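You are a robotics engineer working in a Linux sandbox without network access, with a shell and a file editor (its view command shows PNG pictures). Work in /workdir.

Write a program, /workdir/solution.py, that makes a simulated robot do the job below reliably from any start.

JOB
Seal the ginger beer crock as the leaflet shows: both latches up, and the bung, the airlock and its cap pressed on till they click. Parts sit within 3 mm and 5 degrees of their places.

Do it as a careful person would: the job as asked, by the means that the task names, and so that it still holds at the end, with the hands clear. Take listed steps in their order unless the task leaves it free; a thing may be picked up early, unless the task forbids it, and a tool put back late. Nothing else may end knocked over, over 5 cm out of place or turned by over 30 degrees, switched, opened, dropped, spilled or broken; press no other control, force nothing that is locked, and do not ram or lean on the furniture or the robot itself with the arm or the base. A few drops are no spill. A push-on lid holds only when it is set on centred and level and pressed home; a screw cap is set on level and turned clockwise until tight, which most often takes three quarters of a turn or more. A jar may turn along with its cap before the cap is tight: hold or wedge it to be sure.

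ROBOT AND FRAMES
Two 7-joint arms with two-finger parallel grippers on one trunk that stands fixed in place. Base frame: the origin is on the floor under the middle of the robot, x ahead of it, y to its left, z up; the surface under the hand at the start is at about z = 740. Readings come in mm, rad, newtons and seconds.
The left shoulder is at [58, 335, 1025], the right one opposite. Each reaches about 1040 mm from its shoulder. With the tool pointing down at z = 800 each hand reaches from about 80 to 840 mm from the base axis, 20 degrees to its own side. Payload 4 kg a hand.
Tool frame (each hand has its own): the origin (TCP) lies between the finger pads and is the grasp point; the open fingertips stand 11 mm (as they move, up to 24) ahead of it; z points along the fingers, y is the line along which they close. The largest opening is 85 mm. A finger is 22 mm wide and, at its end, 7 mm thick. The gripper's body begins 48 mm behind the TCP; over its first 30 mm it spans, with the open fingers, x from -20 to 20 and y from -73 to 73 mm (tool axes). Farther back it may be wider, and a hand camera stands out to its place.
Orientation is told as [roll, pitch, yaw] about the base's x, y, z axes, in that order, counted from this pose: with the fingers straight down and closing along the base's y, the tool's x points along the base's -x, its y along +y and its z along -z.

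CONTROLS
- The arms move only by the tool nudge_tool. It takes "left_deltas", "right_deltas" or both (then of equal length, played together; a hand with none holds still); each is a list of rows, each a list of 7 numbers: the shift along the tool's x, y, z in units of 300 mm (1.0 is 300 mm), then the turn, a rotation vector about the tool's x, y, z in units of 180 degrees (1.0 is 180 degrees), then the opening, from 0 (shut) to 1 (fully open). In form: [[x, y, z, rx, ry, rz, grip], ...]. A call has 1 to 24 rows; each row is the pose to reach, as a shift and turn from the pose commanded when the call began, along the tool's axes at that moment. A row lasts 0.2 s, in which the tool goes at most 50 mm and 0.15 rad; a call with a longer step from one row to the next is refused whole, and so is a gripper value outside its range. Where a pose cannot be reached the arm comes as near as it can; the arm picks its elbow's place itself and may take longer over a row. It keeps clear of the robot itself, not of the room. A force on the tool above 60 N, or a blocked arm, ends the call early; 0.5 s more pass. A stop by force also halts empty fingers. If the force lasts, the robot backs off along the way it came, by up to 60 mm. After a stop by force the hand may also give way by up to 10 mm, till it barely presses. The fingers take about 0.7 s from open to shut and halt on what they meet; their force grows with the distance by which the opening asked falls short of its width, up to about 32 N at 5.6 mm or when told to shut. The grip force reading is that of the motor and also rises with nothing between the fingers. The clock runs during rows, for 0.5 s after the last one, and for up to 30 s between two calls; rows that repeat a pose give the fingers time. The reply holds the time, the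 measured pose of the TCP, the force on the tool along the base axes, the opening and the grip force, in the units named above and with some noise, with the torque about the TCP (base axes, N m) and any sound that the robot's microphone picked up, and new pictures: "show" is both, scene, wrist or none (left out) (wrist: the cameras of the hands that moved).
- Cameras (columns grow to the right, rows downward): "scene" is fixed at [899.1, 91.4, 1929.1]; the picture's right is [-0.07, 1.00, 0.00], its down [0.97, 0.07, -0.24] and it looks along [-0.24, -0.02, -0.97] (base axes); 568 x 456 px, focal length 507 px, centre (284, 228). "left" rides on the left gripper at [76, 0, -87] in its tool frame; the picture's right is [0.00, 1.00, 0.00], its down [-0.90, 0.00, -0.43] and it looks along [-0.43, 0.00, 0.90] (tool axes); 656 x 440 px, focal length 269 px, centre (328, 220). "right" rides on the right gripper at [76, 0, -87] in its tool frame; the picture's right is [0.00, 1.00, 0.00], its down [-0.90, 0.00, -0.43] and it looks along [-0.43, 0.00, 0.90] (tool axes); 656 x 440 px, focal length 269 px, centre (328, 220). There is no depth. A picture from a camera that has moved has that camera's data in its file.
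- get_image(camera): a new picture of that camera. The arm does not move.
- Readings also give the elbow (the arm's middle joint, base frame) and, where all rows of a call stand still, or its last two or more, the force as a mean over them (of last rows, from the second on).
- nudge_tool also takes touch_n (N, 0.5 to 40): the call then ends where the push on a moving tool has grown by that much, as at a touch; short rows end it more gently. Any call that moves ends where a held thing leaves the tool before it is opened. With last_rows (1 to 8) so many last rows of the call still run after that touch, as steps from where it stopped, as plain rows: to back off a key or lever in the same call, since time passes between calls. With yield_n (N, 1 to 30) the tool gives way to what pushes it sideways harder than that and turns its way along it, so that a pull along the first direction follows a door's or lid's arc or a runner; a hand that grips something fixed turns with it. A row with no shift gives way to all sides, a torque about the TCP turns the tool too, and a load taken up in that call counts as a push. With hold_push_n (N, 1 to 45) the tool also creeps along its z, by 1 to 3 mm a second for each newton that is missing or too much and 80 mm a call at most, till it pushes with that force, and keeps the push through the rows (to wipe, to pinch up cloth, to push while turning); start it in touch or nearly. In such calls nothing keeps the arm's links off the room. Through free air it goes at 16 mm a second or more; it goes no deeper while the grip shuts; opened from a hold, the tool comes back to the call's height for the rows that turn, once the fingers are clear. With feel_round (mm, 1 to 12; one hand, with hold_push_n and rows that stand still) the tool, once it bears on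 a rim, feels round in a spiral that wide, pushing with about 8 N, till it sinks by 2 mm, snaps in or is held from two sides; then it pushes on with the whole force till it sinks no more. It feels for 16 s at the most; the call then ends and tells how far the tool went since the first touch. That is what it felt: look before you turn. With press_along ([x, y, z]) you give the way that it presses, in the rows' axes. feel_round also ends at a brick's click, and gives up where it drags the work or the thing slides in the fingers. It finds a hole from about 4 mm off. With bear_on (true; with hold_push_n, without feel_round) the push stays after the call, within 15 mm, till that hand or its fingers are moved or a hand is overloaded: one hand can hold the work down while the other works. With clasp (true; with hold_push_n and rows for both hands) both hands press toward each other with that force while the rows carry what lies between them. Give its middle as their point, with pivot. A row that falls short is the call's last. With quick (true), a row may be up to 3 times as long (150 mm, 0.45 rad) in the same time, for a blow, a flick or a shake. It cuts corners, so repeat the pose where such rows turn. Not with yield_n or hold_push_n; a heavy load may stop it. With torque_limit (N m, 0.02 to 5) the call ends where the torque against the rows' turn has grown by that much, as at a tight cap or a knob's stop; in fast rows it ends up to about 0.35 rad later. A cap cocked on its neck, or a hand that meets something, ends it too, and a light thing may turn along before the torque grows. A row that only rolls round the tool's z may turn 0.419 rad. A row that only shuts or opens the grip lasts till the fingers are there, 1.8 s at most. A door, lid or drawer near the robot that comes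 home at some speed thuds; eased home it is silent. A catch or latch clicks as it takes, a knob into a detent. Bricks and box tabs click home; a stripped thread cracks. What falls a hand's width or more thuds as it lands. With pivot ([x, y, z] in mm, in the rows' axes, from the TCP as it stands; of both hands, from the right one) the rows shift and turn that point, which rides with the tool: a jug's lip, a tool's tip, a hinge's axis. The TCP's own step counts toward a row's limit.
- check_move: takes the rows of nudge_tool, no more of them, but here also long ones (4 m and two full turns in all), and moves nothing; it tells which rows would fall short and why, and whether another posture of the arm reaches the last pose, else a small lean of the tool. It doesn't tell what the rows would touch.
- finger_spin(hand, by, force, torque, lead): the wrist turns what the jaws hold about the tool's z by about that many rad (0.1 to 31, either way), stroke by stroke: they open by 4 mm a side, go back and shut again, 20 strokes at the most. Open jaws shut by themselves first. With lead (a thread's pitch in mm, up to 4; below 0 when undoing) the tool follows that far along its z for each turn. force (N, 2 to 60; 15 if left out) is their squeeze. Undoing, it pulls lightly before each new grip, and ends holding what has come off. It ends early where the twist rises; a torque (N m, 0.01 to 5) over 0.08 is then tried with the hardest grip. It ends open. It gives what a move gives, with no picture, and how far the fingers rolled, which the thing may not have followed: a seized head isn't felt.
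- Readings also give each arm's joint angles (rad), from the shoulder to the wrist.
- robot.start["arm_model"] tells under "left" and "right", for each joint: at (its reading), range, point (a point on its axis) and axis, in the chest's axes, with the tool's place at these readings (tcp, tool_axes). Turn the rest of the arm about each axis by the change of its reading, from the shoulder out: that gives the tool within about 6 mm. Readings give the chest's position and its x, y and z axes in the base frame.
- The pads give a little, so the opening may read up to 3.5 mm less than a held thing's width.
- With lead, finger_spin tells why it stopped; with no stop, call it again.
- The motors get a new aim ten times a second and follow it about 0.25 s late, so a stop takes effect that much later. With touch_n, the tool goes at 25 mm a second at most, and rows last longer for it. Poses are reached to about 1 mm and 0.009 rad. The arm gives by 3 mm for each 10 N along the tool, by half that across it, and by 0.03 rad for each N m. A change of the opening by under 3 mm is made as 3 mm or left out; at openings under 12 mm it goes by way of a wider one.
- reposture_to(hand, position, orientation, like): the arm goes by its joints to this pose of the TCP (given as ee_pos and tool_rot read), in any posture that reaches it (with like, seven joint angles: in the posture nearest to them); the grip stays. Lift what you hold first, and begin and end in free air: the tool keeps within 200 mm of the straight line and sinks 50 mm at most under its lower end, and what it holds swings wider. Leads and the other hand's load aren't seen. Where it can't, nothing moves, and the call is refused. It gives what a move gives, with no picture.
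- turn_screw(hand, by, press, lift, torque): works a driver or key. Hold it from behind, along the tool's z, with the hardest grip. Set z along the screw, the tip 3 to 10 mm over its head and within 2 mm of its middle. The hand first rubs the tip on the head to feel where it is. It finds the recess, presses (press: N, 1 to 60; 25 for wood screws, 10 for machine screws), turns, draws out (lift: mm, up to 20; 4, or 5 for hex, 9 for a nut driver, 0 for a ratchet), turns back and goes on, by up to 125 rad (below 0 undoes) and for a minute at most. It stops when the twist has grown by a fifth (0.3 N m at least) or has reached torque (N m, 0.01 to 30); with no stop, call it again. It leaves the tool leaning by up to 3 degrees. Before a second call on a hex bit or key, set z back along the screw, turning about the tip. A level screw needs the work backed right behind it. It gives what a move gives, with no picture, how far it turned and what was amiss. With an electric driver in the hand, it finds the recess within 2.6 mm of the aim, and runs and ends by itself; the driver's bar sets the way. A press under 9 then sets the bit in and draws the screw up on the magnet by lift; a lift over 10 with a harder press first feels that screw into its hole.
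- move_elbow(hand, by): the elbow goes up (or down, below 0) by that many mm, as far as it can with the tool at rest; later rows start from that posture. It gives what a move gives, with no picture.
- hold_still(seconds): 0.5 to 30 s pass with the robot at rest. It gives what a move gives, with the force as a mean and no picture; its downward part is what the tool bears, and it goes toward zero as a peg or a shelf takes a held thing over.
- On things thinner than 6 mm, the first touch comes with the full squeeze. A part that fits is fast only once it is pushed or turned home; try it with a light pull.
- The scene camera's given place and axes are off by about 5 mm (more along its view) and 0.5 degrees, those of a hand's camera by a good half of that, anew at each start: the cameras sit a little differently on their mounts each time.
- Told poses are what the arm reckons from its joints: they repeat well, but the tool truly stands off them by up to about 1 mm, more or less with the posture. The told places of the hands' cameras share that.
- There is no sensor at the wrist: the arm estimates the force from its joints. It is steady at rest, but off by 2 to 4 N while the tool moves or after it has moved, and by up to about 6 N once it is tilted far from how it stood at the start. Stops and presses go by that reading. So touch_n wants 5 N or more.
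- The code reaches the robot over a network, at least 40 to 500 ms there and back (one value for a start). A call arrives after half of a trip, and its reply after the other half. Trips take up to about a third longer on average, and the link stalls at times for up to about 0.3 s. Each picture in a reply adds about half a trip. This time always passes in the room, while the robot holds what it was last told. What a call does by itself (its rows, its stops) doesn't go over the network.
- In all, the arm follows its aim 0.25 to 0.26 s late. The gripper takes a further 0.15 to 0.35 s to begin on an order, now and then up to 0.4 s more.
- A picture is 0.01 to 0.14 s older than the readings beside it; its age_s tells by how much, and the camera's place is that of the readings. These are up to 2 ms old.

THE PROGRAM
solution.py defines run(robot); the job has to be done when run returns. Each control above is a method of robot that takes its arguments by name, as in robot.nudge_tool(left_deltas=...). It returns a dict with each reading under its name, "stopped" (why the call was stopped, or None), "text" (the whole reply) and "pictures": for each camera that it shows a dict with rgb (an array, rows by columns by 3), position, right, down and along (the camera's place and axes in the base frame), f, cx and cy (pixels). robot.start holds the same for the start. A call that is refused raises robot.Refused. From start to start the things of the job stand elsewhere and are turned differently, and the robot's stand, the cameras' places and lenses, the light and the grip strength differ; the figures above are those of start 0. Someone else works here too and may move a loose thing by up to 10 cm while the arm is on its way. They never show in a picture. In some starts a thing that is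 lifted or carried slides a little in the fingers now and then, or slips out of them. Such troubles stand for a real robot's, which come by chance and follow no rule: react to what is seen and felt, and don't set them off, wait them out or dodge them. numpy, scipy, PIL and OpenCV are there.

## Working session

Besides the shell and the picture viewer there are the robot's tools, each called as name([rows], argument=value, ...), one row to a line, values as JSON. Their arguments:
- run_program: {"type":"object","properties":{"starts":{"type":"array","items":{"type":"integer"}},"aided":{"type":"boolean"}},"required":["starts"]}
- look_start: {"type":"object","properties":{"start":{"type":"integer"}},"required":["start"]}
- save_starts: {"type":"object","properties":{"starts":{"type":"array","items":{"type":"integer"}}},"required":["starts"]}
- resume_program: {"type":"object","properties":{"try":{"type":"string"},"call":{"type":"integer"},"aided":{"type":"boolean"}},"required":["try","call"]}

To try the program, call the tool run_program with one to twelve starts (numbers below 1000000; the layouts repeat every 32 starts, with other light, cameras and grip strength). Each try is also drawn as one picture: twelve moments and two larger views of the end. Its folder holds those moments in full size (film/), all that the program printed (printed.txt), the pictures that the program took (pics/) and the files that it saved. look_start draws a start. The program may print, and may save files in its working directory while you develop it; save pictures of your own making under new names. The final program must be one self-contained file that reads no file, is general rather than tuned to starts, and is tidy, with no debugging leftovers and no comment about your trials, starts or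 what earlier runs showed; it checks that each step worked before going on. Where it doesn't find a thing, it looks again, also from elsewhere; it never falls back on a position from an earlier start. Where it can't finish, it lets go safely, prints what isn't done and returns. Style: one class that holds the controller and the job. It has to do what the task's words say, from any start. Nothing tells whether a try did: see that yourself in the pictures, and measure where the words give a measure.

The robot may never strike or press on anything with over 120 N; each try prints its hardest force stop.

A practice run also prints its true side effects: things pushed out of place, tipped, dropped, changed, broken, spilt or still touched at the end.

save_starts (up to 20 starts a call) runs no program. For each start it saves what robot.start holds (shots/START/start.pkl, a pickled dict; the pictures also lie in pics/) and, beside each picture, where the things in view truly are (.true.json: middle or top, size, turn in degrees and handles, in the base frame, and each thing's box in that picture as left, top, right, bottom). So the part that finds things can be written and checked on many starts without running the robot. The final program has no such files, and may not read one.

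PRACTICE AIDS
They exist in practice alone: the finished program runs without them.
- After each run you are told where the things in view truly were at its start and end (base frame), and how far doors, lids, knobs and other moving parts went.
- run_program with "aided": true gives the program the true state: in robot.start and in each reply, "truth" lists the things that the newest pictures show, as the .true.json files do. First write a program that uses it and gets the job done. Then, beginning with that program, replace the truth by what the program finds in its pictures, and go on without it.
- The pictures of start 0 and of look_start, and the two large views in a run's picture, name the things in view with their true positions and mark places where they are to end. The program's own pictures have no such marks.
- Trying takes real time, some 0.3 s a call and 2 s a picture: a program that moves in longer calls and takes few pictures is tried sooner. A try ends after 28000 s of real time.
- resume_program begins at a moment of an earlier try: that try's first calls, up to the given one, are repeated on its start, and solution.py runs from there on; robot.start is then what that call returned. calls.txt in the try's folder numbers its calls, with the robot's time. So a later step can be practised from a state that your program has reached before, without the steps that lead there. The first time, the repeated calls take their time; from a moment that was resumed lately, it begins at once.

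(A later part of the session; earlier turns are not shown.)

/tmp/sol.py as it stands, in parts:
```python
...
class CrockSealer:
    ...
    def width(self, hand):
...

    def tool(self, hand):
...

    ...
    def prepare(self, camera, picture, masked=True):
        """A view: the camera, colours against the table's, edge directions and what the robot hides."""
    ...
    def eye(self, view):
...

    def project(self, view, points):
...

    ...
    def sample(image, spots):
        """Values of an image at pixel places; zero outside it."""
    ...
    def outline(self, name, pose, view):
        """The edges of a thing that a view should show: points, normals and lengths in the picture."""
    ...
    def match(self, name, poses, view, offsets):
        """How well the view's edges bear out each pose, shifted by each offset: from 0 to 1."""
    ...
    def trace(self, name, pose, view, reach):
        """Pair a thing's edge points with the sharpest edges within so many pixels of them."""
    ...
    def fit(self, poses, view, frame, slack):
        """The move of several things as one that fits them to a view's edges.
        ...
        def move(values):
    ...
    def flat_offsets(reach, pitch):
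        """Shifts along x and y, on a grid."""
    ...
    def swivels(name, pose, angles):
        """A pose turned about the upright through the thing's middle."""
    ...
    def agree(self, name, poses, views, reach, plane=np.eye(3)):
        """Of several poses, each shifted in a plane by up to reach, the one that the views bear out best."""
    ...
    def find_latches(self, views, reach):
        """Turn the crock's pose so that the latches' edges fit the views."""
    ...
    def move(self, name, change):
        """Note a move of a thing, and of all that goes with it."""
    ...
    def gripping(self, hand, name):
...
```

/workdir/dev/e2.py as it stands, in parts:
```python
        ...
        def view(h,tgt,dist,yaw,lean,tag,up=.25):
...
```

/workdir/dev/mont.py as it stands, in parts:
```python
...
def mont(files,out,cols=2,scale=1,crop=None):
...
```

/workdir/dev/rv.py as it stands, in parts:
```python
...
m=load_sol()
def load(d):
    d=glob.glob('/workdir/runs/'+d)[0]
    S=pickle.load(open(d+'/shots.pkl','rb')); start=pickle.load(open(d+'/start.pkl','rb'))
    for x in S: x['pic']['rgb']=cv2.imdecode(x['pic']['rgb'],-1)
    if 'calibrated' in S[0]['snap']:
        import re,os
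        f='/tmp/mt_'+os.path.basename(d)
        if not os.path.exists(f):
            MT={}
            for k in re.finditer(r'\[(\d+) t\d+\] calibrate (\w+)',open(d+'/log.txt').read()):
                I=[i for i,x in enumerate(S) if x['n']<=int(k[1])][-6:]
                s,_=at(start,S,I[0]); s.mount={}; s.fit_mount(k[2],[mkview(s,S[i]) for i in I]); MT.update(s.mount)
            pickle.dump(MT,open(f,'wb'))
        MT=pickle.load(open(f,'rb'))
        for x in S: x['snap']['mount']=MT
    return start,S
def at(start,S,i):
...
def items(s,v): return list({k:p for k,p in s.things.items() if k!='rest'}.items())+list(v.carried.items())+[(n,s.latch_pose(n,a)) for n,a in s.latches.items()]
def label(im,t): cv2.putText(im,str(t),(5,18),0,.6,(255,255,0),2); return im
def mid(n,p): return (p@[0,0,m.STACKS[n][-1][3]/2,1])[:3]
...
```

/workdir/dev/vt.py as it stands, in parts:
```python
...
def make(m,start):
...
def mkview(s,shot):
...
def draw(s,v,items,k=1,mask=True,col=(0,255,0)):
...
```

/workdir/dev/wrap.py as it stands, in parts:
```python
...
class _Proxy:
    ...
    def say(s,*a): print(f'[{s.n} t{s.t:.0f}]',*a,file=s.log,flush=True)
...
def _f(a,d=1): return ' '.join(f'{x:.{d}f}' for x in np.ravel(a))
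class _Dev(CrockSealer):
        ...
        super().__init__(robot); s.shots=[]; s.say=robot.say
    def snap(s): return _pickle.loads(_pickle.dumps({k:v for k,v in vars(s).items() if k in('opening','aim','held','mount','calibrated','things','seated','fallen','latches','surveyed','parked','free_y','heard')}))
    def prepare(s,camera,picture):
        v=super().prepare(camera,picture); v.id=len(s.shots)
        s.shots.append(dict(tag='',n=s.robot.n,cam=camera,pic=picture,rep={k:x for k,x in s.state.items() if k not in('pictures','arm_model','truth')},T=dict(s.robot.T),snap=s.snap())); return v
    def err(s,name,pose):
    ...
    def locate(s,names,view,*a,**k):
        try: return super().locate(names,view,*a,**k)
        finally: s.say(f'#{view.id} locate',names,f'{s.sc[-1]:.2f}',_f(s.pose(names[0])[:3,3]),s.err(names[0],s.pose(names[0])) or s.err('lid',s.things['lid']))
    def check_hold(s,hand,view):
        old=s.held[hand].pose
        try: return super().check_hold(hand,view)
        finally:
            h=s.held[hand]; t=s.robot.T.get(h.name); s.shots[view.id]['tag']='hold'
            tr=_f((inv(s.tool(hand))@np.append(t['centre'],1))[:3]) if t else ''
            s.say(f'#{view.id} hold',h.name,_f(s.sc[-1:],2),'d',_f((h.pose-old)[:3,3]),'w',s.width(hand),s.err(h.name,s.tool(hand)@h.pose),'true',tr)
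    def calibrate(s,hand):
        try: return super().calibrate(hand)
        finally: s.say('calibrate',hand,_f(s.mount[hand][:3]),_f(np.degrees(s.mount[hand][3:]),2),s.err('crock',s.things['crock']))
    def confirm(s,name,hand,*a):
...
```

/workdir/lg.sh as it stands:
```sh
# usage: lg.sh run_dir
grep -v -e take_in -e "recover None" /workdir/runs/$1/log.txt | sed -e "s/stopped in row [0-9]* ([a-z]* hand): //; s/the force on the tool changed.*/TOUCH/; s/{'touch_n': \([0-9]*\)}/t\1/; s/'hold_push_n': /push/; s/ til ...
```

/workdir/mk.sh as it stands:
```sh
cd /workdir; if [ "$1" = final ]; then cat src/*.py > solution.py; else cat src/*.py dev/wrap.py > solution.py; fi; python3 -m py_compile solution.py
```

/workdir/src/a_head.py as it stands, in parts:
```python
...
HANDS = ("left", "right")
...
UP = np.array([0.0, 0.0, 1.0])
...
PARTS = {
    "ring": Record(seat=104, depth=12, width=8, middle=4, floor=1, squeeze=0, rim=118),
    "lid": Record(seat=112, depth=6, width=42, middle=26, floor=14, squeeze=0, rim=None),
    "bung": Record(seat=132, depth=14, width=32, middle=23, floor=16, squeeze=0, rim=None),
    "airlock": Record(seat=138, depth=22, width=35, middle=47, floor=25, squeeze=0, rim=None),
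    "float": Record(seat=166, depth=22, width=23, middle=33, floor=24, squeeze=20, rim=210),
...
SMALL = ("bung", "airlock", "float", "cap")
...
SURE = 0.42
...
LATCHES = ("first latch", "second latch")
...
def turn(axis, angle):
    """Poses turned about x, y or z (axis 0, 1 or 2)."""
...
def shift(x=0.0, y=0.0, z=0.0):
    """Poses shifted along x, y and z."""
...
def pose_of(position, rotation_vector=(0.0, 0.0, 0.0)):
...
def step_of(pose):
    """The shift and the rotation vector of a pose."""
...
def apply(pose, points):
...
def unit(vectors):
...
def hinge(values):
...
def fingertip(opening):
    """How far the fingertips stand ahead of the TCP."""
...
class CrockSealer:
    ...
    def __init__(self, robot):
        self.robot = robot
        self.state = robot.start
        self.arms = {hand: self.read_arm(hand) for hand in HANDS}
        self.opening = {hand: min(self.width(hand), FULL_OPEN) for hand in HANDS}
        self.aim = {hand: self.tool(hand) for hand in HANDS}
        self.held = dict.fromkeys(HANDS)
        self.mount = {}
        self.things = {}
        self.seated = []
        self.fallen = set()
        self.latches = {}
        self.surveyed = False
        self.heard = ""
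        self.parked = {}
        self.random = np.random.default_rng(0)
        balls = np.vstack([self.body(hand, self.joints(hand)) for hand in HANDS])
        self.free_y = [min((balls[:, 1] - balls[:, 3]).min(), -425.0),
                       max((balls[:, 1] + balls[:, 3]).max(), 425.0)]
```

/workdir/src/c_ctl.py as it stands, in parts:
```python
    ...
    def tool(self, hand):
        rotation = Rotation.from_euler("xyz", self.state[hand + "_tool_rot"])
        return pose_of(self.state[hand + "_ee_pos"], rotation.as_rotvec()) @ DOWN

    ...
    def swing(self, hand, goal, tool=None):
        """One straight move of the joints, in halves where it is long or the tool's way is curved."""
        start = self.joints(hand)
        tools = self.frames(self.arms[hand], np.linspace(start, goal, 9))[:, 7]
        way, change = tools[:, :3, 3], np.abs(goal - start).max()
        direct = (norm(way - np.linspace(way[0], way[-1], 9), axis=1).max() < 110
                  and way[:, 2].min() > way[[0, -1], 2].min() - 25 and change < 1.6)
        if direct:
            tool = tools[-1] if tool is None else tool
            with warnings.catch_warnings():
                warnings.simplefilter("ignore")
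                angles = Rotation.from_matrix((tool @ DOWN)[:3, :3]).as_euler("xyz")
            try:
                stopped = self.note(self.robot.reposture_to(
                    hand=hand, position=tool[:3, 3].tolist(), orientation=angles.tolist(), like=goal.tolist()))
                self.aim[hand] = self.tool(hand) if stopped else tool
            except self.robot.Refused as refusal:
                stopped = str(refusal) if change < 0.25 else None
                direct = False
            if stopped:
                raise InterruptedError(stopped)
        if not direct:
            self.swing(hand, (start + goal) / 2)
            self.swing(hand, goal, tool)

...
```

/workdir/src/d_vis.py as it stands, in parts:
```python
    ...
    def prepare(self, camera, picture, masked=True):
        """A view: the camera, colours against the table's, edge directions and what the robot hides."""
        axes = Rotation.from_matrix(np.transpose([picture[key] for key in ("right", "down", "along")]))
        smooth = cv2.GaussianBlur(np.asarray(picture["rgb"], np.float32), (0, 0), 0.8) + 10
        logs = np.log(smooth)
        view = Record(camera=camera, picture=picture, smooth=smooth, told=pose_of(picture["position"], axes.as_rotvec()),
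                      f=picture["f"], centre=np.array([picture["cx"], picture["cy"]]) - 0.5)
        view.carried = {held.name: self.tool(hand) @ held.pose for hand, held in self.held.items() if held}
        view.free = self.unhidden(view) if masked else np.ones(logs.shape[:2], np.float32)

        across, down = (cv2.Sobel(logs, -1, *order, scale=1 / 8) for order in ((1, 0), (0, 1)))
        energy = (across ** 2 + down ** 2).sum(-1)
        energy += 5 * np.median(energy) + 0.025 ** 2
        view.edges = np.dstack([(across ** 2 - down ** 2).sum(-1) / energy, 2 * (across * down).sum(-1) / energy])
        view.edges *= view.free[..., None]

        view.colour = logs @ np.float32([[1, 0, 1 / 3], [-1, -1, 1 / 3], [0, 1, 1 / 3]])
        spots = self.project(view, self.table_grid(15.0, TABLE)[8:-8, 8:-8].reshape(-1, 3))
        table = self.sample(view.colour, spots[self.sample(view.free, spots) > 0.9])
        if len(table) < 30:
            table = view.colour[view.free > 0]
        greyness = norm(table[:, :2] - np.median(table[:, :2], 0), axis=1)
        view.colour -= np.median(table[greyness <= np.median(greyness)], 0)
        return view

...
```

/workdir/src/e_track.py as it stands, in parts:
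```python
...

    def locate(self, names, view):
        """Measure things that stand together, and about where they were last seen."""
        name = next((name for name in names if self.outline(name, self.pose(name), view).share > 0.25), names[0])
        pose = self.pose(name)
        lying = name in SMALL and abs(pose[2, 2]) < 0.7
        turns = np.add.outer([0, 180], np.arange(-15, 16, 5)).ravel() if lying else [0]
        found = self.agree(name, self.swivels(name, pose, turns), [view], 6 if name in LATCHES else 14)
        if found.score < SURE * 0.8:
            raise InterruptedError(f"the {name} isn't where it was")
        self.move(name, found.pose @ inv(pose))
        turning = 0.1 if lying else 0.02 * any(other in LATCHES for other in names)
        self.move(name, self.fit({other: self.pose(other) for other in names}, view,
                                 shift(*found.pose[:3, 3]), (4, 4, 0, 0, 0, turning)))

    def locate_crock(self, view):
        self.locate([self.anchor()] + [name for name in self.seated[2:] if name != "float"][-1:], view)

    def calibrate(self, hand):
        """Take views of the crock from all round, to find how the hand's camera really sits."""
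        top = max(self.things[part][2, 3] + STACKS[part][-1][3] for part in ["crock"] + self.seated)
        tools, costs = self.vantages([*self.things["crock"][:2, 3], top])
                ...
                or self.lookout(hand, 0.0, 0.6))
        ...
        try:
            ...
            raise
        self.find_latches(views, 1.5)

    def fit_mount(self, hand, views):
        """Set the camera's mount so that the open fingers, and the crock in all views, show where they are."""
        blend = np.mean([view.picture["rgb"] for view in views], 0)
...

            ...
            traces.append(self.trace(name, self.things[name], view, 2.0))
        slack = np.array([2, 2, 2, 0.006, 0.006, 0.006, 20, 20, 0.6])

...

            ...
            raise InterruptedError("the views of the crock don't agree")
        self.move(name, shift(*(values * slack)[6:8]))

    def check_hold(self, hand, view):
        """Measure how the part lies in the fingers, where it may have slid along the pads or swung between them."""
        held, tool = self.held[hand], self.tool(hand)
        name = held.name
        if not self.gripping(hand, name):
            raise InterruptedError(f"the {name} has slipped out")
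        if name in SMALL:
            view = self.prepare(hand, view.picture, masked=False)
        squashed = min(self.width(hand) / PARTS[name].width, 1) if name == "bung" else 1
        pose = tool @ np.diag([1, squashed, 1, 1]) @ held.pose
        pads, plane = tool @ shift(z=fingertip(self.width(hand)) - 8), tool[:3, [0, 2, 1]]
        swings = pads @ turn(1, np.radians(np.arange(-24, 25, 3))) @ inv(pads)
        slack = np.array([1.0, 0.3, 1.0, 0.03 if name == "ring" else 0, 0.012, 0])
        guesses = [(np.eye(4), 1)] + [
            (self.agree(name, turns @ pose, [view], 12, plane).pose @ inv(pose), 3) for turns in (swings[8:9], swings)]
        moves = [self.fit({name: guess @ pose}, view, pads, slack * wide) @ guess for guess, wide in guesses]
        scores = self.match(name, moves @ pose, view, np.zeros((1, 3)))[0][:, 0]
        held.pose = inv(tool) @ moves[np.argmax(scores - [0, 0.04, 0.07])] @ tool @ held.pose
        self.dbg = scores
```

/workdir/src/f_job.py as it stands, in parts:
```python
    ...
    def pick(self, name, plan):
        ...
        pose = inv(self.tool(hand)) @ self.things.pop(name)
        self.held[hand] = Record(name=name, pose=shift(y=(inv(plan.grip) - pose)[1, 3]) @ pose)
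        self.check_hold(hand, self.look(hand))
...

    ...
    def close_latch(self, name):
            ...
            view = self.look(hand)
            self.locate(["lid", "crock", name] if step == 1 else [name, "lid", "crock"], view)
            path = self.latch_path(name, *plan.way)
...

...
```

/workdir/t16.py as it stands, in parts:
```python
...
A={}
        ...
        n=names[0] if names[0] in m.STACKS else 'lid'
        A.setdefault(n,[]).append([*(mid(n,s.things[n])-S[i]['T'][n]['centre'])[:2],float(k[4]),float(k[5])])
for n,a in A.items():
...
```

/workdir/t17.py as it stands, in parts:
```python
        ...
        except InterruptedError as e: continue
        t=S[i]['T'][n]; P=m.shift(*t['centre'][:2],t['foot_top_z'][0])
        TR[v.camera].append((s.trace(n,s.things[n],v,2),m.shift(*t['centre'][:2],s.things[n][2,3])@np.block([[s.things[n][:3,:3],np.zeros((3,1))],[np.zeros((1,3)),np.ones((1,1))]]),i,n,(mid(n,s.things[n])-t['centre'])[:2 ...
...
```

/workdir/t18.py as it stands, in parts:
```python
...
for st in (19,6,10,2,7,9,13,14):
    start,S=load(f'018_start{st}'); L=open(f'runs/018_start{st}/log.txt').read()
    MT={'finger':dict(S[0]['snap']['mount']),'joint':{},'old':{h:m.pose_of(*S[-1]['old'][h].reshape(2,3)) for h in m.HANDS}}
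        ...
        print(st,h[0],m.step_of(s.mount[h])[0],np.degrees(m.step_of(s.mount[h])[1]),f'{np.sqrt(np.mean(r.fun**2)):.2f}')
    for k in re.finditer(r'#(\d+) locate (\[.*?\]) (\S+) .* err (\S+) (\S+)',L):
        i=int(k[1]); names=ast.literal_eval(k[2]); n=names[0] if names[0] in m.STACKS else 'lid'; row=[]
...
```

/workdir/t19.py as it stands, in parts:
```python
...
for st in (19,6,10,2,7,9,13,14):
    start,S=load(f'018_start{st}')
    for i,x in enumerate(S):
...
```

```bash
cd /workdir && cat > t22.py <<'E'
from dev.rv import *
import re
from scipy.optimize import least_squares
for st in (19,6,2,9,14):
    start,S=load(f'018_start{st}'); h='right'; TR=[]
    k=re.search(r'\[(\d+) t\d+\] calibrate right',open(f'runs/018_start{st}/log.txt').read()); I=[i for i,x in enumerate(S) if x['n']<=int(k[1])][-6:]
    for i in I+list(range(I[-1]+1,I[-1]+8)):
        s,v=at(start,S,i)
        if v.camera!=h: continue
        for n in ('crock','ring','lid'):
            t=S[i]['T'].get(n)
            if not t or t['tilt']>0: continue
            p=m.shift(*t['centre'][:2],t['foot_top_z'][0]); f=s.agree(n,[p],[v],5)
            if f.score<.6: continue
            q=s.fit({n:f.pose},v,f.pose,(4,4,3,0,0,0))@f.pose; TR.append((s.trace(n,q,v,2),p,i))
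    s,_=at(start,S,I[-1]); V=[mkview(s,S[i]) for i in I]; tool=s.tool(h); own=s.prepare(h,dict(V[-1].picture,rgb=np.mean([x.picture['rgb'] for x in V],0)),masked=False); ft=s.trace('fingers',tool,own,2); M0=s.mount[h].copy()
    ids=sorted({t[2] for t in TR})
    def mis(t,p,x):
        l=m.apply(np.linalg.inv(t.view.told@M0@m.pose_of(x[:3],x[3:6]/200))@p,t.points); u=l[:,:2]/l[:,2:]; u=u*(1+x[6]/100+x[7]/100*(u**2).sum(1,keepdims=True))
        return ((t.view.centre+t.view.f*u-t.spots)*t.normals).sum(1)
    for free in ([0,0],[1,0],[0,1],[1,1]):
        def res(x):
            x=x.copy(); y=x[6:8].copy(); x[6:8]*=free; N=x[8:].reshape(-1,3)
            return np.concatenate([2*mis(ft,tool,x),N.ravel()/.5,y*.01]+[mis(t,m.shift(*N[ids.index(i)])@p,x) for t,p,i in TR])
        r=least_squares(res,np.zeros(8+3*len(ids)),loss='soft_l1',f_scale=.5); print(st,free,r.x[:8],f'{r.cost:.1f}',len(r.fun),r.x[8:].reshape(-1,3).mean(0))
E
OMP_NUM_THREADS=1 timeout 570 python3 t22.py
```

```text
19 [0, 0] [ 0.35 -0.11 -0.02 -0.28 -0.51  0.26  0.    0.  ] 259.4 3710 [-0.48  0.27 -0.68]
19 [1, 0] [ 0.3  -0.08  0.21 -0.22 -0.43  0.24 -0.22 -0.  ] 257.4 3710 [-0.42  0.2  -0.47]
19 [0, 1] [ 0.31 -0.12  0.01 -0.31 -0.44  0.27 -0.   -0.08] 258.4 3710 [-0.49  0.24 -0.6 ]
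19 [1, 1] [ 0.28 -0.09  0.19 -0.25 -0.4   0.25 -0.18 -0.05] 257.1 3710 [-0.43  0.19 -0.45]
6 [0, 0] [-0.48  0.27 -0.18  0.46  0.85  0.01 -0.    0.  ] 199.9 3154 [-0.85 -0.07 -1.51]
6 [1, 0] [-0.61  0.3   0.18  0.52  1.03 -0.04 -0.34  0.  ] 196.9 3154 [-0.79 -0.14 -1.16]
6 [0, 1] [-0.52  0.25 -0.16  0.43  0.9   0.01 -0.   -0.06] 199.7 3154 [-0.85 -0.08 -1.44]
6 [1, 1] [-0.6   0.31  0.18  0.53  1.02 -0.04 -0.35  0.02] 196.9 3154 [-0.78 -0.14 -1.16]
2 [0, 0] [ 0.17 -0.21 -0.23 -0.72 -0.28  0.05  0.   -0.  ] 187.4 2797 [-0.03 -1.47 -1.63]
2 [1, 0] [ 0.03 -0.28  0.47 -0.77 -0.08 -0.   -0.54  0.  ] 182.3 2797 [-0.04 -1.53 -1.13]
2 [0, 1] [ 0.06 -0.28 -0.13 -0.85 -0.1   0.06  0.   -0.3 ] 185.0 2797 [-0.07 -1.47 -1.35]
2 [1, 1] [-0.02 -0.32  0.46 -0.85  0.02  0.01 -0.47 -0.21] 181.1 2797 [-0.05 -1.51 -1.02]
9 [0, 0] [ 1.09  0.38 -0.23  0.75 -1.53  0.86  0.   -0.  ] 167.1 2461 [ 0.56 -0.47 -1.36]
9 [1, 0] [ 1.01  0.36  0.03  0.71 -1.41  0.84 -0.25 -0.  ] 166.3 2461 [ 0.58 -0.55 -1.05]
9 [0, 1] [ 1.04  0.36 -0.19  0.7  -1.45  0.86 -0.   -0.12] 166.8 2461 [ 0.55 -0.52 -1.28]
9 [1, 1] [ 0.97  0.35  0.06  0.67 -1.34  0.84 -0.23 -0.1 ] 166.0 2461 [ 0.58 -0.59 -1.  ]
14 [0, 0] [-0.42 -0.   -0.01  0.15  0.37 -0.76 -0.    0.  ] 209.0 2863 [-1.3   0.17 -0.09]
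14 [1, 0] [-0.49  0.01  0.28  0.24  0.5  -0.78 -0.25  0.  ] 207.3 2863 [-1.26  0.06  0.06]
14 [0, 1] [-0.4  -0.   -0.03  0.15  0.35 -0.76 -0.    0.05] 208.9 2863 [-1.29  0.19 -0.1 ]
14 [1, 1] [-0.47  0.01  0.27  0.24  0.46 -0.78 -0.27  0.1 ] 207.1 2863 [-1.25  0.08  0.04]
```

```bash
cd /workdir && python3 - <<'E'
from dev.ed import *
rep('''        self.state = robot.start
''','''        self.state = robot.start
        self.mount = {}
        self.raised = {camera: np.zeros(3) for camera in HANDS + ("scene",)}
''')
rep('''        self.held = dict.fromkeys(HANDS)
        self.mount = {}
''','''        self.held = dict.fromkeys(HANDS)
''')
rep('''pose_of(self.state[hand + "_ee_pos"], rotation''','''pose_of(self.state[hand + "_ee_pos"] + self.raised[hand], rotation''')
rep('''                    hand=hand, position=tool[:3, 3].tolist(), orientation=angles.tolist(), like=goal.tolist()))''','''                    hand=hand, position=(tool[:3, 3] - self.raised[hand]).tolist(), orientation=angles.tolist(),
                    like=goal.tolist()))''')
rep('''        view = Record(camera=camera, picture=picture, smooth=smooth, told=pose_of(picture["position"], axes.as_rotvec()),
                      f=picture["f"], centre''','''        view = Record(camera=camera, told=pose_of(picture["position"] + self.raised[camera], axes.as_rotvec()),
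                      picture=picture, smooth=smooth, f=picture["f"],
                      centre''')
rep('''20, 20, 0.6])''','''20, 20, 1.0])''')
rep('''        self.move(name, shift(*(values * slack)[6:8]))
''','''        x, y, z = (values * slack)[6:]
        self.move(name, shift(x, y))
        self.find_latches(views, 1.5)
        self.raised[hand] = -z * UP
        self.aim[hand] = shift(z=-z) @ self.aim[hand]
''')
rep('''            raise
        self.find_latches(views, 1.5)
''','''            raise
''')
rep('''"""Set the camera's mount so that the open fingers, and the crock in all views, show where they are."""''','''"""Fit the camera's mount and the arm's error in height to the open fingers and the crock in the views."""''')
fn('check_hold','''
    def check_hold(self, hand, view):
        """Measure how the part lies in the fingers; most likely it has stayed, or slid downward."""
        held, tool = self.held[hand], self.tool(hand)
        name = held.name
        if not self.gripping(hand, name):
            raise InterruptedError(f"the {name} has slipped out")
        if name in SMALL:
            view = self.prepare(hand, view.picture, masked=False)
        squashed = min(self.width(hand) / PARTS[name].width, 1) if name == "bung" else 1
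        pose = tool @ np.diag([1, squashed, 1, 1]) @ held.pose
        pads = tool @ shift(z=fingertip(self.width(hand)) - 8)
        degrees = np.arange(-12, 13, 2)
        swings = pads @ turn(1, np.radians(degrees)) @ inv(pads)
        slides = self.flat_offsets(13, 0.5)[:, [0, 2, 1]]
        ways = unit(np.linspace(held.down, -tool[2, :3], 7) * [1, 0, 1])
        along = hinge(slides @ ways.T).max(1)
        across = np.sqrt(hinge((slides ** 2).sum(1) - along ** 2))
        doubt = 0.005 * along + (0.04 if name in SMALL else 0.005) * across + 0.01 * np.abs(degrees)[:, None]
        slides = slides @ tool[:3, :3].T
        scores = self.match(name, swings @ pose, view, slides)[0]
        swing, slide = np.unravel_index((scores - doubt).argmax(), doubt.shape)
        change = shift(*slides[slide]) @ swings[swing]
        if name not in SMALL:
            change = self.fit({name: change @ pose}, view, pads, (1, 0.7, 1, 0.01, 0.02, 0)) @ change
        held.pose, held.down = inv(tool) @ change @ tool @ held.pose, -tool[2, :3]
        self.dbg = np.array([scores[swing, slide], degrees[swing]])
''')
rep('''pose=shift(y=(inv(plan.grip) - pose)[1, 3]) @ pose)''','''pose=shift(y=(inv(plan.grip) - pose)[1, 3]) @ pose,
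                                 down=-self.tool(hand)[2, :3])''')
fn('locate','''
    def locate(self, names, view):
        """Measure things that stand together, and about where they were last seen."""
        name = next((name for name in names if self.outline(name, self.pose(name), view).share > 0.25), names[0])
        pose = self.pose(name)
        lying = name in SMALL and abs(pose[2, 2]) < 0.7
        turns = np.add.outer([0, 180], np.arange(-15, 16, 5)).ravel() if lying else [0]
        same = self.agree(name, [pose], [view], 2)
        found = self.agree(name, self.swivels(name, pose, turns), [view], 7 if name in LATCHES else 14)
        found = found if found.score > same.score + 0.05 else same
        if found.score < SURE * (0.5 if name == "airlock" else 0.8):
            raise InterruptedError(f"the {name} isn't where it was")
        self.move(name, found.pose @ inv(pose))
        turning = 0.1 if lying else 0.02 * any(other in LATCHES for other in names)
        frame = shift(*self.pose(names[-1])[:3, 3])
        slack = (1.5, 1.5, 0.3, 0.002, 0.002, turning) if name not in SMALL else (3, 3, 0, 0, 0, turning)
        offset, rotation = step_of(inv(frame) @ self.fit({other: self.pose(other) for other in names}, view, frame, slack) @ frame)
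        self.move(name, frame @ pose_of(offset * [1, 1, 0], rotation * UP) @ inv(frame))
''')
s=open('dev/rv.py').read()
s=s.replace("MT={}\n","MT={}; RA=make(m,start).raised\n").replace("MT.update(s.mount)","MT.update(s.mount); RA[k[2]]=s.raised[k[2]]").replace("pickle.dump(MT,","pickle.dump((MT,RA),").replace("MT=pickle.load","MT,RA=pickle.load").replace("x['snap']['mount']=MT","x['snap'].update(mount=MT,raised=RA)")
open('dev/rv.py','w').write(s)
s=open('dev/wrap.py').read()
s=s.replace("'calibrated',","'raised',").replace("_f(s.mount[hand][:3]),_f(np.degrees(s.mount[hand][3:]),2),","_f(step_of(s.mount.get(hand,np.eye(4)))[0]),_f(np.degrees(step_of(s.mount.get(hand,np.eye(4)))[1]),2),'dz',_f(s.raised[hand][2]),").replace("_f(s.sc[-1:],2),'d'","_f(getattr(s,'dbg',0),2),'d'")
open('dev/wrap.py','w').write(s)
E
rm /tmp/mt_*; cat > t21.py <<'E'
from t19 import *
rng=np.random.default_rng(0); A={}
for st,start,S,i in H:
    s,v=at(start,S,i); h=v.camera; hd=s.held[h]; n=hd.name; t=S[i]['T'][n]; p0=hd.pose.copy(); T=s.tool(h)
    if st==13 and n=='ring' and i>20: continue
    row=[]; prev=S[i-1] if S[i-1]['tag']=='hold' else S[i]; s2=make(m,start); s2.state=prev['rep']; g=-s2.tool(h)[2,:3]
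    for k in range(2):
        hd.pose=p0; hd.down=g
        if k: hd.pose=m.shift(*-g*rng.uniform(2,6)*[1,0,1])@p0
        s.check_hold(h,v); P=s.tool(h)@hd.pose; e=mid(n,P)-t['centre']; e=T[:3,:3].T@e; ti=np.degrees(np.arccos(P[2,2].clip(-1,1)))-t['tilt']
        row+=[e[0],e[2],ti]
        if max(abs(e[0]),abs(e[2]))>2.7 or abs(ti)>3.5: print(st,i,n,k,e,f'{ti:.1f}',s.dbg)
    A.setdefault(n,[]).append(row+[s.dbg[0]])
for n,a in A.items(): a=np.array(a); print(n,'mean',a.mean(0),'std',a.std(0),'minscore',a[:,-1].min().round(2))
E
OMP_NUM_THREADS=1 timeout 570 python3 t21.py; sed -i "s/^    print(st,\*.*/    print(st,[round(float(s.raised[h][2]),1) for h in m.HANDS])/; s/A.setdefault(n,\[\])/A.setdefault(n+'L'*('latch' in k[2]),[])/" t16.py; OMP_NUM_THREADS=1 python3 t16.py
```

```text
10 55 float 1 [ 1.15  0.39 -3.02] 0.0 [0.37 0.  ]
10 56 float 1 [ 1.45 -0.35 -3.33] 0.2 [0.43 0.  ]
10 57 float 1 [ 1.62  0.11 -3.14] 0.1 [0.39 0.  ]
2 43 bung 1 [-0.57 -0.66  2.74] 2.1 [0.7 2. ]
2 49 airlock 0 [ 0.59  0.02 -0.37] -4.2 [0.49 4.  ]
2 49 airlock 1 [0.31 0.02 0.12] -4.2 [0.5 4. ]
7 41 airlock 1 [-0.98  0.29  2.86] 0.0 [0.56 0.  ]
9 41 bung 1 [-0.01 -0.26 -2.74] 0.0 [0.18 0.  ]
9 42 bung 1 [ 0.68  0.36 -3.45] 0.2 [0.31 0.  ]
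9 43 bung 0 [ 1.09  0.42 -1.64] 4.1 [0.43 4.  ]
9 43 bung 1 [ 0.74  0.42 -1.34] 4.1 [0.42 4.  ]
14 41 airlock 0 [-1.48  0.26  0.51] 4.0 [ 0.46 -4.  ]
ring mean [-1.03  0.43  0.46 -1.    0.32  0.38  0.87] std [0.71 0.67 0.52 0.72 0.65 0.23 0.04] minscore 0.75
lid mean [-0.66  0.15  0.3  -0.67  0.15  0.3   0.84] std [0.7  0.45 0.16 0.71 0.45 0.16 0.08] minscore 0.63
bung mean [-0.42 -0.03  0.44 -0.12 -0.5   0.87  0.55] std [1.02 0.99 1.05 1.07 1.35 1.16 0.13] minscore 0.18
airlock mean [-0.27  0.09 -0.27 -0.25  0.07 -0.27  0.53] std [0.93 1.   1.35 1.04 1.24 1.09 0.12] minscore 0.31
float mean [-0.54 -0.13  0.24 -0.19 -0.86  0.08  0.48] std [0.91 0.85 0.53 1.09 1.17 0.09 0.06] minscore 0.37
19 [0.4, 0.5]
6 [0.8, 1.0]
10 [0.9, 1.0]
2 [1.5, 1.6]
7 [0.0, -0.1]
9 [2.1, 0.9]
13 [0.6, 0.9]
13 58 the lid isn't where it was
14 [0.0, -0.2]
ring 18 rms new/old [2.49 1.88] max [8.43 4.18] mean [-0.33 -1.38 -0.14 -0.94]
crock 24 rms new/old [1.54 1.65] max [2.64 2.84] mean [ 0.27 -0.33  0.59 -0.25]
lid 57 rms new/old [2.04 2.07] max [8.87 6.19] mean [ 0.22 -0.02  0.7  -0.1 ]
lidL 32 rms new/old [2.55 2.97] max [7.33 7.86] mean [ 0.18 -0.05  0.64  0.06]
bung 16 rms new/old [1.5  1.59] max [2.82 3.32] mean [-0.4   0.16  0.09 -0.04]
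airlock 22 rms new/old [2.17 1.81] max [3.9 2.6] mean [-0.25 -0.21 -0.07 -0.15]
float 12 rms new/old [1.33 1.62] max [2.26 2.81] mean [-0.59 -0.42 -0.07 -0.53]
```

```bash
cd /workdir && sh lg.sh 018_start10 | sed -n '/first latch cpu/,/bung cpu/p' | cut -c1-130; python3 - <<'E'
from dev.rv import *
I=[]
for r,i,names in (('018_start10',35,['lid','crock','second latch']),('018_start10',36,['second latch','lid','crock']),('018_start14',44,['lid','bung']),('018_start13',58,['lid','bung'])):
    start,S=load(r); s,v=at(start,S,i)
    try: s.locate(names,v)
    except InterruptedError as e: print(e)
    print(r,i,mid('lid',s.things['lid'])-S[i]['T']['lid']['centre'],mid('crock',s.things['crock'])-S[i]['T']['crock']['centre'],S[i]['T']['lid']['tilt'])
    I.append(label(draw(s,v,[(n,s.pose(n)) for n in names],k=1.3,mask=False),i))
mont(I,'m.png',2,1)
E
```

```text
[83 t157] ===== first latch cpu 22
[87 t169] #32 locate ['lid', 'crock', 'first latch'] 0.69 600.7 -38.5 852.0 err 2.7 -0.5 0.0
[89 t171] #33 locate ['first latch', 'lid', 'crock'] 0.70 685.8 -61.4 825.0 err 0.8 1.3 0.0
[91 t175]    r t12 [728.3, -73.2, 831.8] F [1, 0, -3] w 48.5  
[93 t181]    r  [690.1, -63.2, 887.7] F [10, -4, -5] w 26.0 ['heard: click'] 
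[96 t185] #34 latch first latch 0 0.52 [('left crock latch', 100.0), ('right crock latch', -0.0)]
[96 t185] ===== second latch cpu 22
[99 t190] #35 locate ['lid', 'crock', 'second latch'] 0.76 600.3 -38.2 852.0 err 2.3 -0.2 0.0
[101 t192] #36 locate ['second latch', 'lid', 'crock'] 0.63 518.4 -15.6 825.0 err 7.6 -2.0 0.0
[103 t196]    r t12 [472.6, -2.8, 832.4] F [2, -1, 1] w 47.7  
[105 t202]    r  [509.6, -12.4, 887.8] F [-4, 2, -5] w 26.0 ['heard: click'] 
[108 t206] #37 latch second latch 0 0.61 [('left crock latch', -0.0), ('right crock latch', -0.0)]
[108 t206] ===== bung cpu 23
018_start10 35 [ 1.3  -0.03  0.  ] [ 1.3  -1.03 -0.15] 0
018_start10 36 [ 7.02 -2.12  0.  ] [ 7.02 -3.12 -0.15] 0
018_start14 44 [ 4.19 -4.45 -0.  ] [ 4.19 -3.45 -0.15] 0
the lid isn't where it was
018_start13 58 [2.95 2.34 0.  ] [ 0.95  2.34 -0.15] 0
```

View /workdir/m.png

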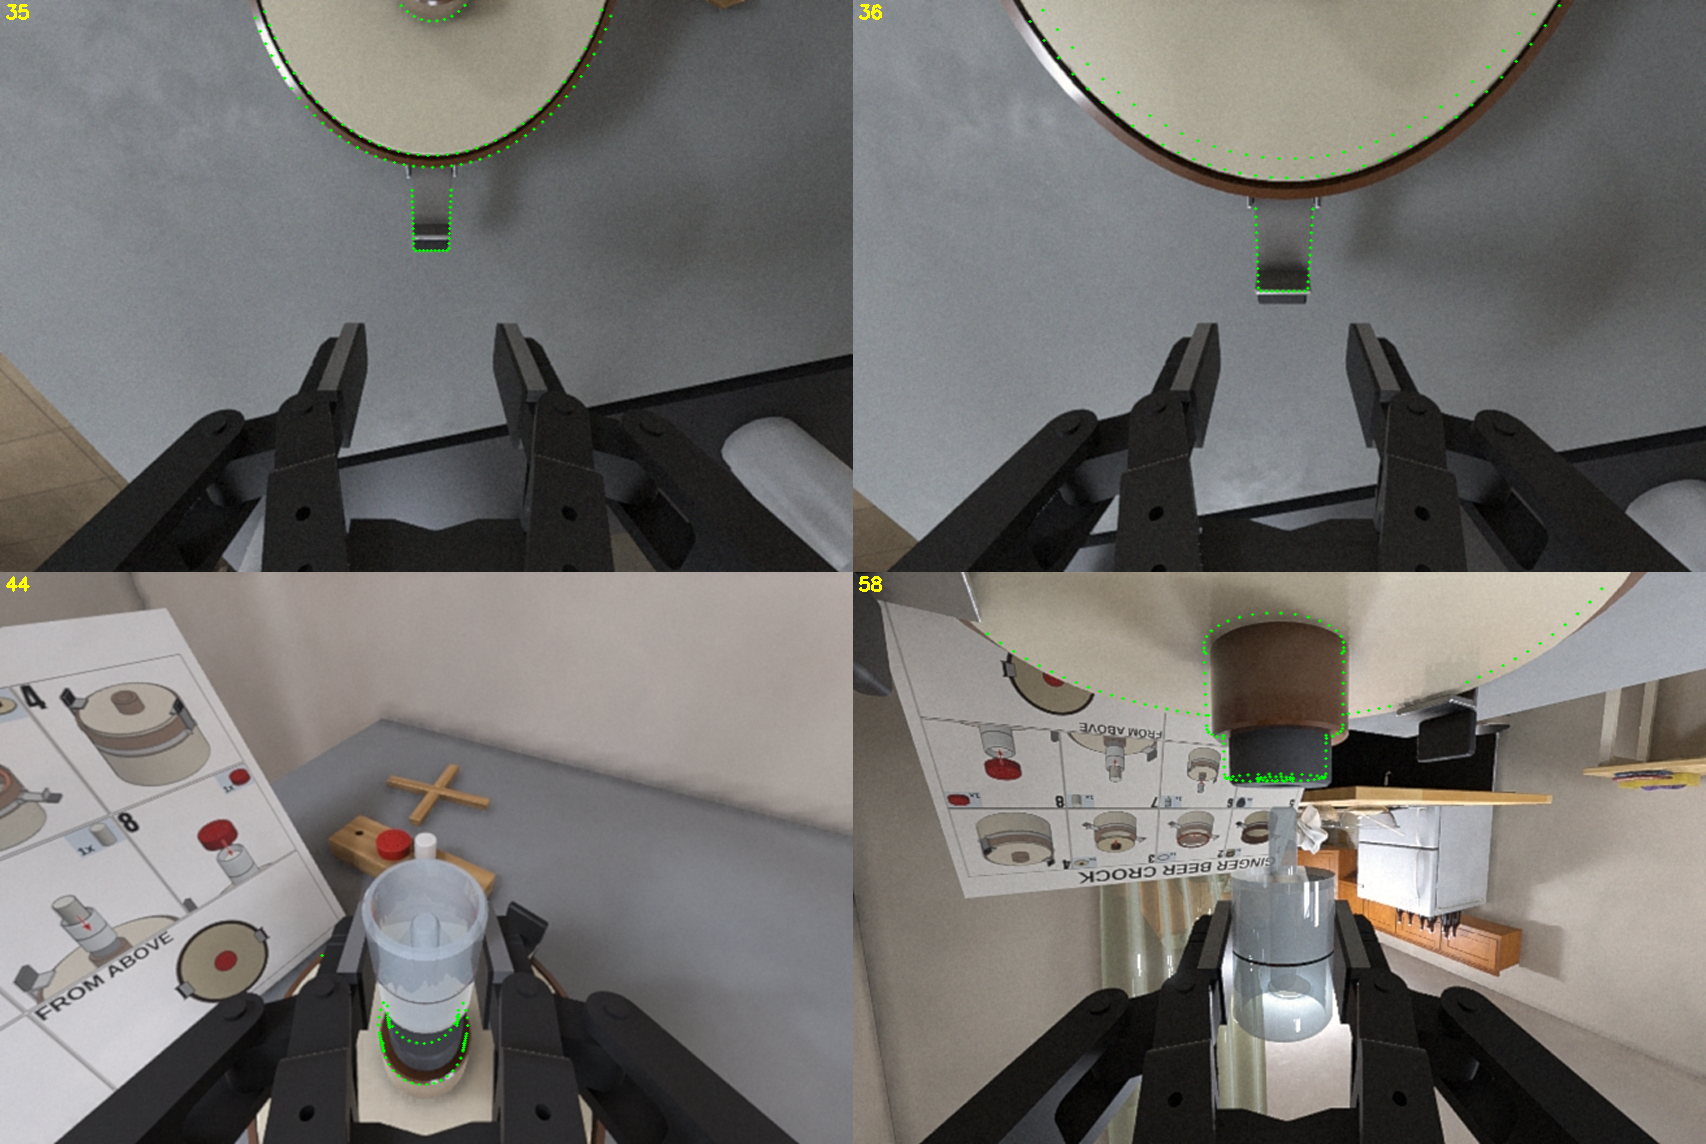

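```bash
cd /workdir && python3 - <<'E'
from dev.ed import *
fn('match','''
    def backing(self, outlines, view, offsets):
        """How well the view's edges bear out some outlines, shifted by each offset: from 0 to 1."""
        points, normals, lengths = (np.concatenate([vars(outline)[key] for outline in outlines])
                                    for key in ("points", "normals", "lengths"))
        x, y = normals.T
        wanted = np.stack([x * x - y * y, 2 * x * y], 1) * lengths[:, None]
        found = self.sample(view.edges, self.project(view, points + offsets[:, None]))
        return np.einsum("opc,pc->o", found, wanted) / (lengths.sum() + 15)

    def match(self, name, poses, view, offsets):
        """The backing of each pose of a thing at each offset, and how much of each pose is in view."""
        outlines = [self.outline(name, pose, view) for pose in poses]
        return (np.array([self.backing([outline], view, offsets) for outline in outlines]),
                np.array([outline.share for outline in outlines]))
''')
fn('locate','''
    def locate(self, names, view):
        """Measure things that stand together, and about where they were last seen; gives how sure that is."""
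        pose = self.pose(names[0])
        lying = names[0] in SMALL and abs(pose[2, 2]) < 0.7
        degrees = np.add.outer([0, 180], np.arange(-15, 16, 5)).ravel() if lying else np.zeros(1)
        if names[-1] in LATCHES:
            degrees = np.arange(-5, 5.1, 1.0)
        turns = self.swivels(names[0], pose, degrees) @ inv(pose)
        offsets = self.flat_offsets(14, np.clip(norm((self.eye(view) - pose)[:3, 3]) / view.f, 0.8, 2))
        scores = np.array([self.backing([self.outline(name, turned @ self.pose(name), view) for name in names],
                                        view, offsets) for turned in turns])
        best = np.unravel_index((scores - 0.02 * norm(offsets, axis=1).clip(2, 7)).argmax(), scores.shape)
        if scores[best] < SURE * (0.5 if "airlock" in names or "bung" in names[1:] else 0.8):
            raise InterruptedError(f"the {names[0]} isn't where it was")
        self.move(names[0], shift(*offsets[best[1]]) @ turns[best[0]])

        frame, turning = shift(*self.pose(names[-1])[:3, 3]), 0.1 if lying else 0.02 * (len(turns) > 1)
        slack = (3, 3, 0, 0, 0, turning) if names[0] in SMALL else (1, 1, 0.3, 0.002, 0.002, turning)
        change = self.fit({name: self.pose(name) for name in names}, view, frame, slack)
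        offset, rotation = step_of(inv(frame) @ change @ frame)
        self.move(names[0], frame @ pose_of(offset * [1, 1, 0], rotation * UP) @ inv(frame))
        return scores[best]
''')
rep('''self.locate(["lid", "crock", name] if step == 1 else [name, "lid", "crock"], view)''','''self.locate(["lid", "crock", name], view)''')
s=open('dev/wrap.py').read()
s=s.replace("""        try: return super().locate(names,view,*a,**k)
        finally: s.say(f'#{view.id} locate',names,f'{s.sc[-1]:.2f}',""","""        r=0
        try: r=super().locate(names,view,*a,**k); return r
        finally: s.say(f'#{view.id} locate',' '.join(names),f'{r:.2f}',""")
s=s.replace("def prepare(s,camera,picture):\n        v=super().prepare(camera,picture); v.id=len(s.shots)","def prepare(s,camera,picture,masked=True):\n        v=super().prepare(camera,picture,masked); v.id=len(s.shots)\n        if not masked: return v")
open('dev/wrap.py','w').write(s)
E
cat > t16.py <<'E'
from dev.rv import *
import re,ast
A={}; rng=np.random.default_rng(1)
for st in (19,6,10,2,7,9,13,14):
    start,S=load(f'018_start{st}')
    for l in open(f'runs/018_start{st}/log.txt'):
        k=re.search(r'#(\d+) locate (\[.*?\]) (\S+) .* err (\S+) (\S+)',l)
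        if not k or st==13 and k[1] in('20','21'): continue
        i=int(k[1]); names=ast.literal_eval(k[2]); s,v=at(start,S,i)
        if 'latch' in names[0]: names=names[1:]+names[:1]
        n=names[0]; err=lambda:(mid(n,s.things[n])-S[i]['T'][n]['centre'])[:2]
        s.move(n,m.shift(*(rng.normal(0,1.5,2)-err())))
        try: sc=s.locate(names,v)
        except InterruptedError as e: print(st,i,e); continue
        if np.hypot(*err())>3.3: print(st,i,names,err(),f'{sc:.2f}')
        A.setdefault(' '.join(names).replace('first','').replace('second',''),[]).append([*err(),float(k[4]),float(k[5]),sc])
for n,a in A.items():
    a=np.array(a); e=np.hypot(a[:,:4:2],a[:,1::2]); print(n,len(a),'rms new/old',np.sqrt((e**2).mean(0)),'max',e.max(0),'minscore',a[:,4].min().round(2))
E
OMP_NUM_THREADS=1 python3 t16.py
```

```text
6 46 ['airlock'] [-3.41  1.88] 0.26
9 35 ['lid', 'crock', 'second latch'] [-4.32 -0.11] 0.83
9 36 ['lid', 'crock', 'second latch'] [-3.53 -0.44] 0.84
9 46 ['airlock'] [ 1.11 -3.77] 0.72
13 57 ['lid', 'bung'] [3.33 4.88] 0.68
13 58 ['lid', 'bung'] [3.46 4.55] 0.41
ring 16 rms new/old [1.56 1.76] max [2.42 4.18] minscore 0.86
crock 24 rms new/old [1.52 1.65] max [2.63 2.84] minscore 0.63
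lid 32 rms new/old [1.4  1.66] max [2.5  2.97] minscore 0.83
lid crock  latch 32 rms new/old [1.94 2.97] max [4.32 7.86] minscore 0.54
bung 16 rms new/old [1.52 1.59] max [2.78 3.32] minscore 0.68
airlock 22 rms new/old [2.13 1.81] max [3.93 2.6 ] minscore 0.26
lid bung 14 rms new/old [2.51 3.26] max [5.91 6.19] minscore 0.41
float 12 rms new/old [1.34 1.62] max [2.33 2.81] minscore 0.58
lid airlock 12 rms new/old [1.11 1.39] max [1.55 2.19] minscore 0.75
```

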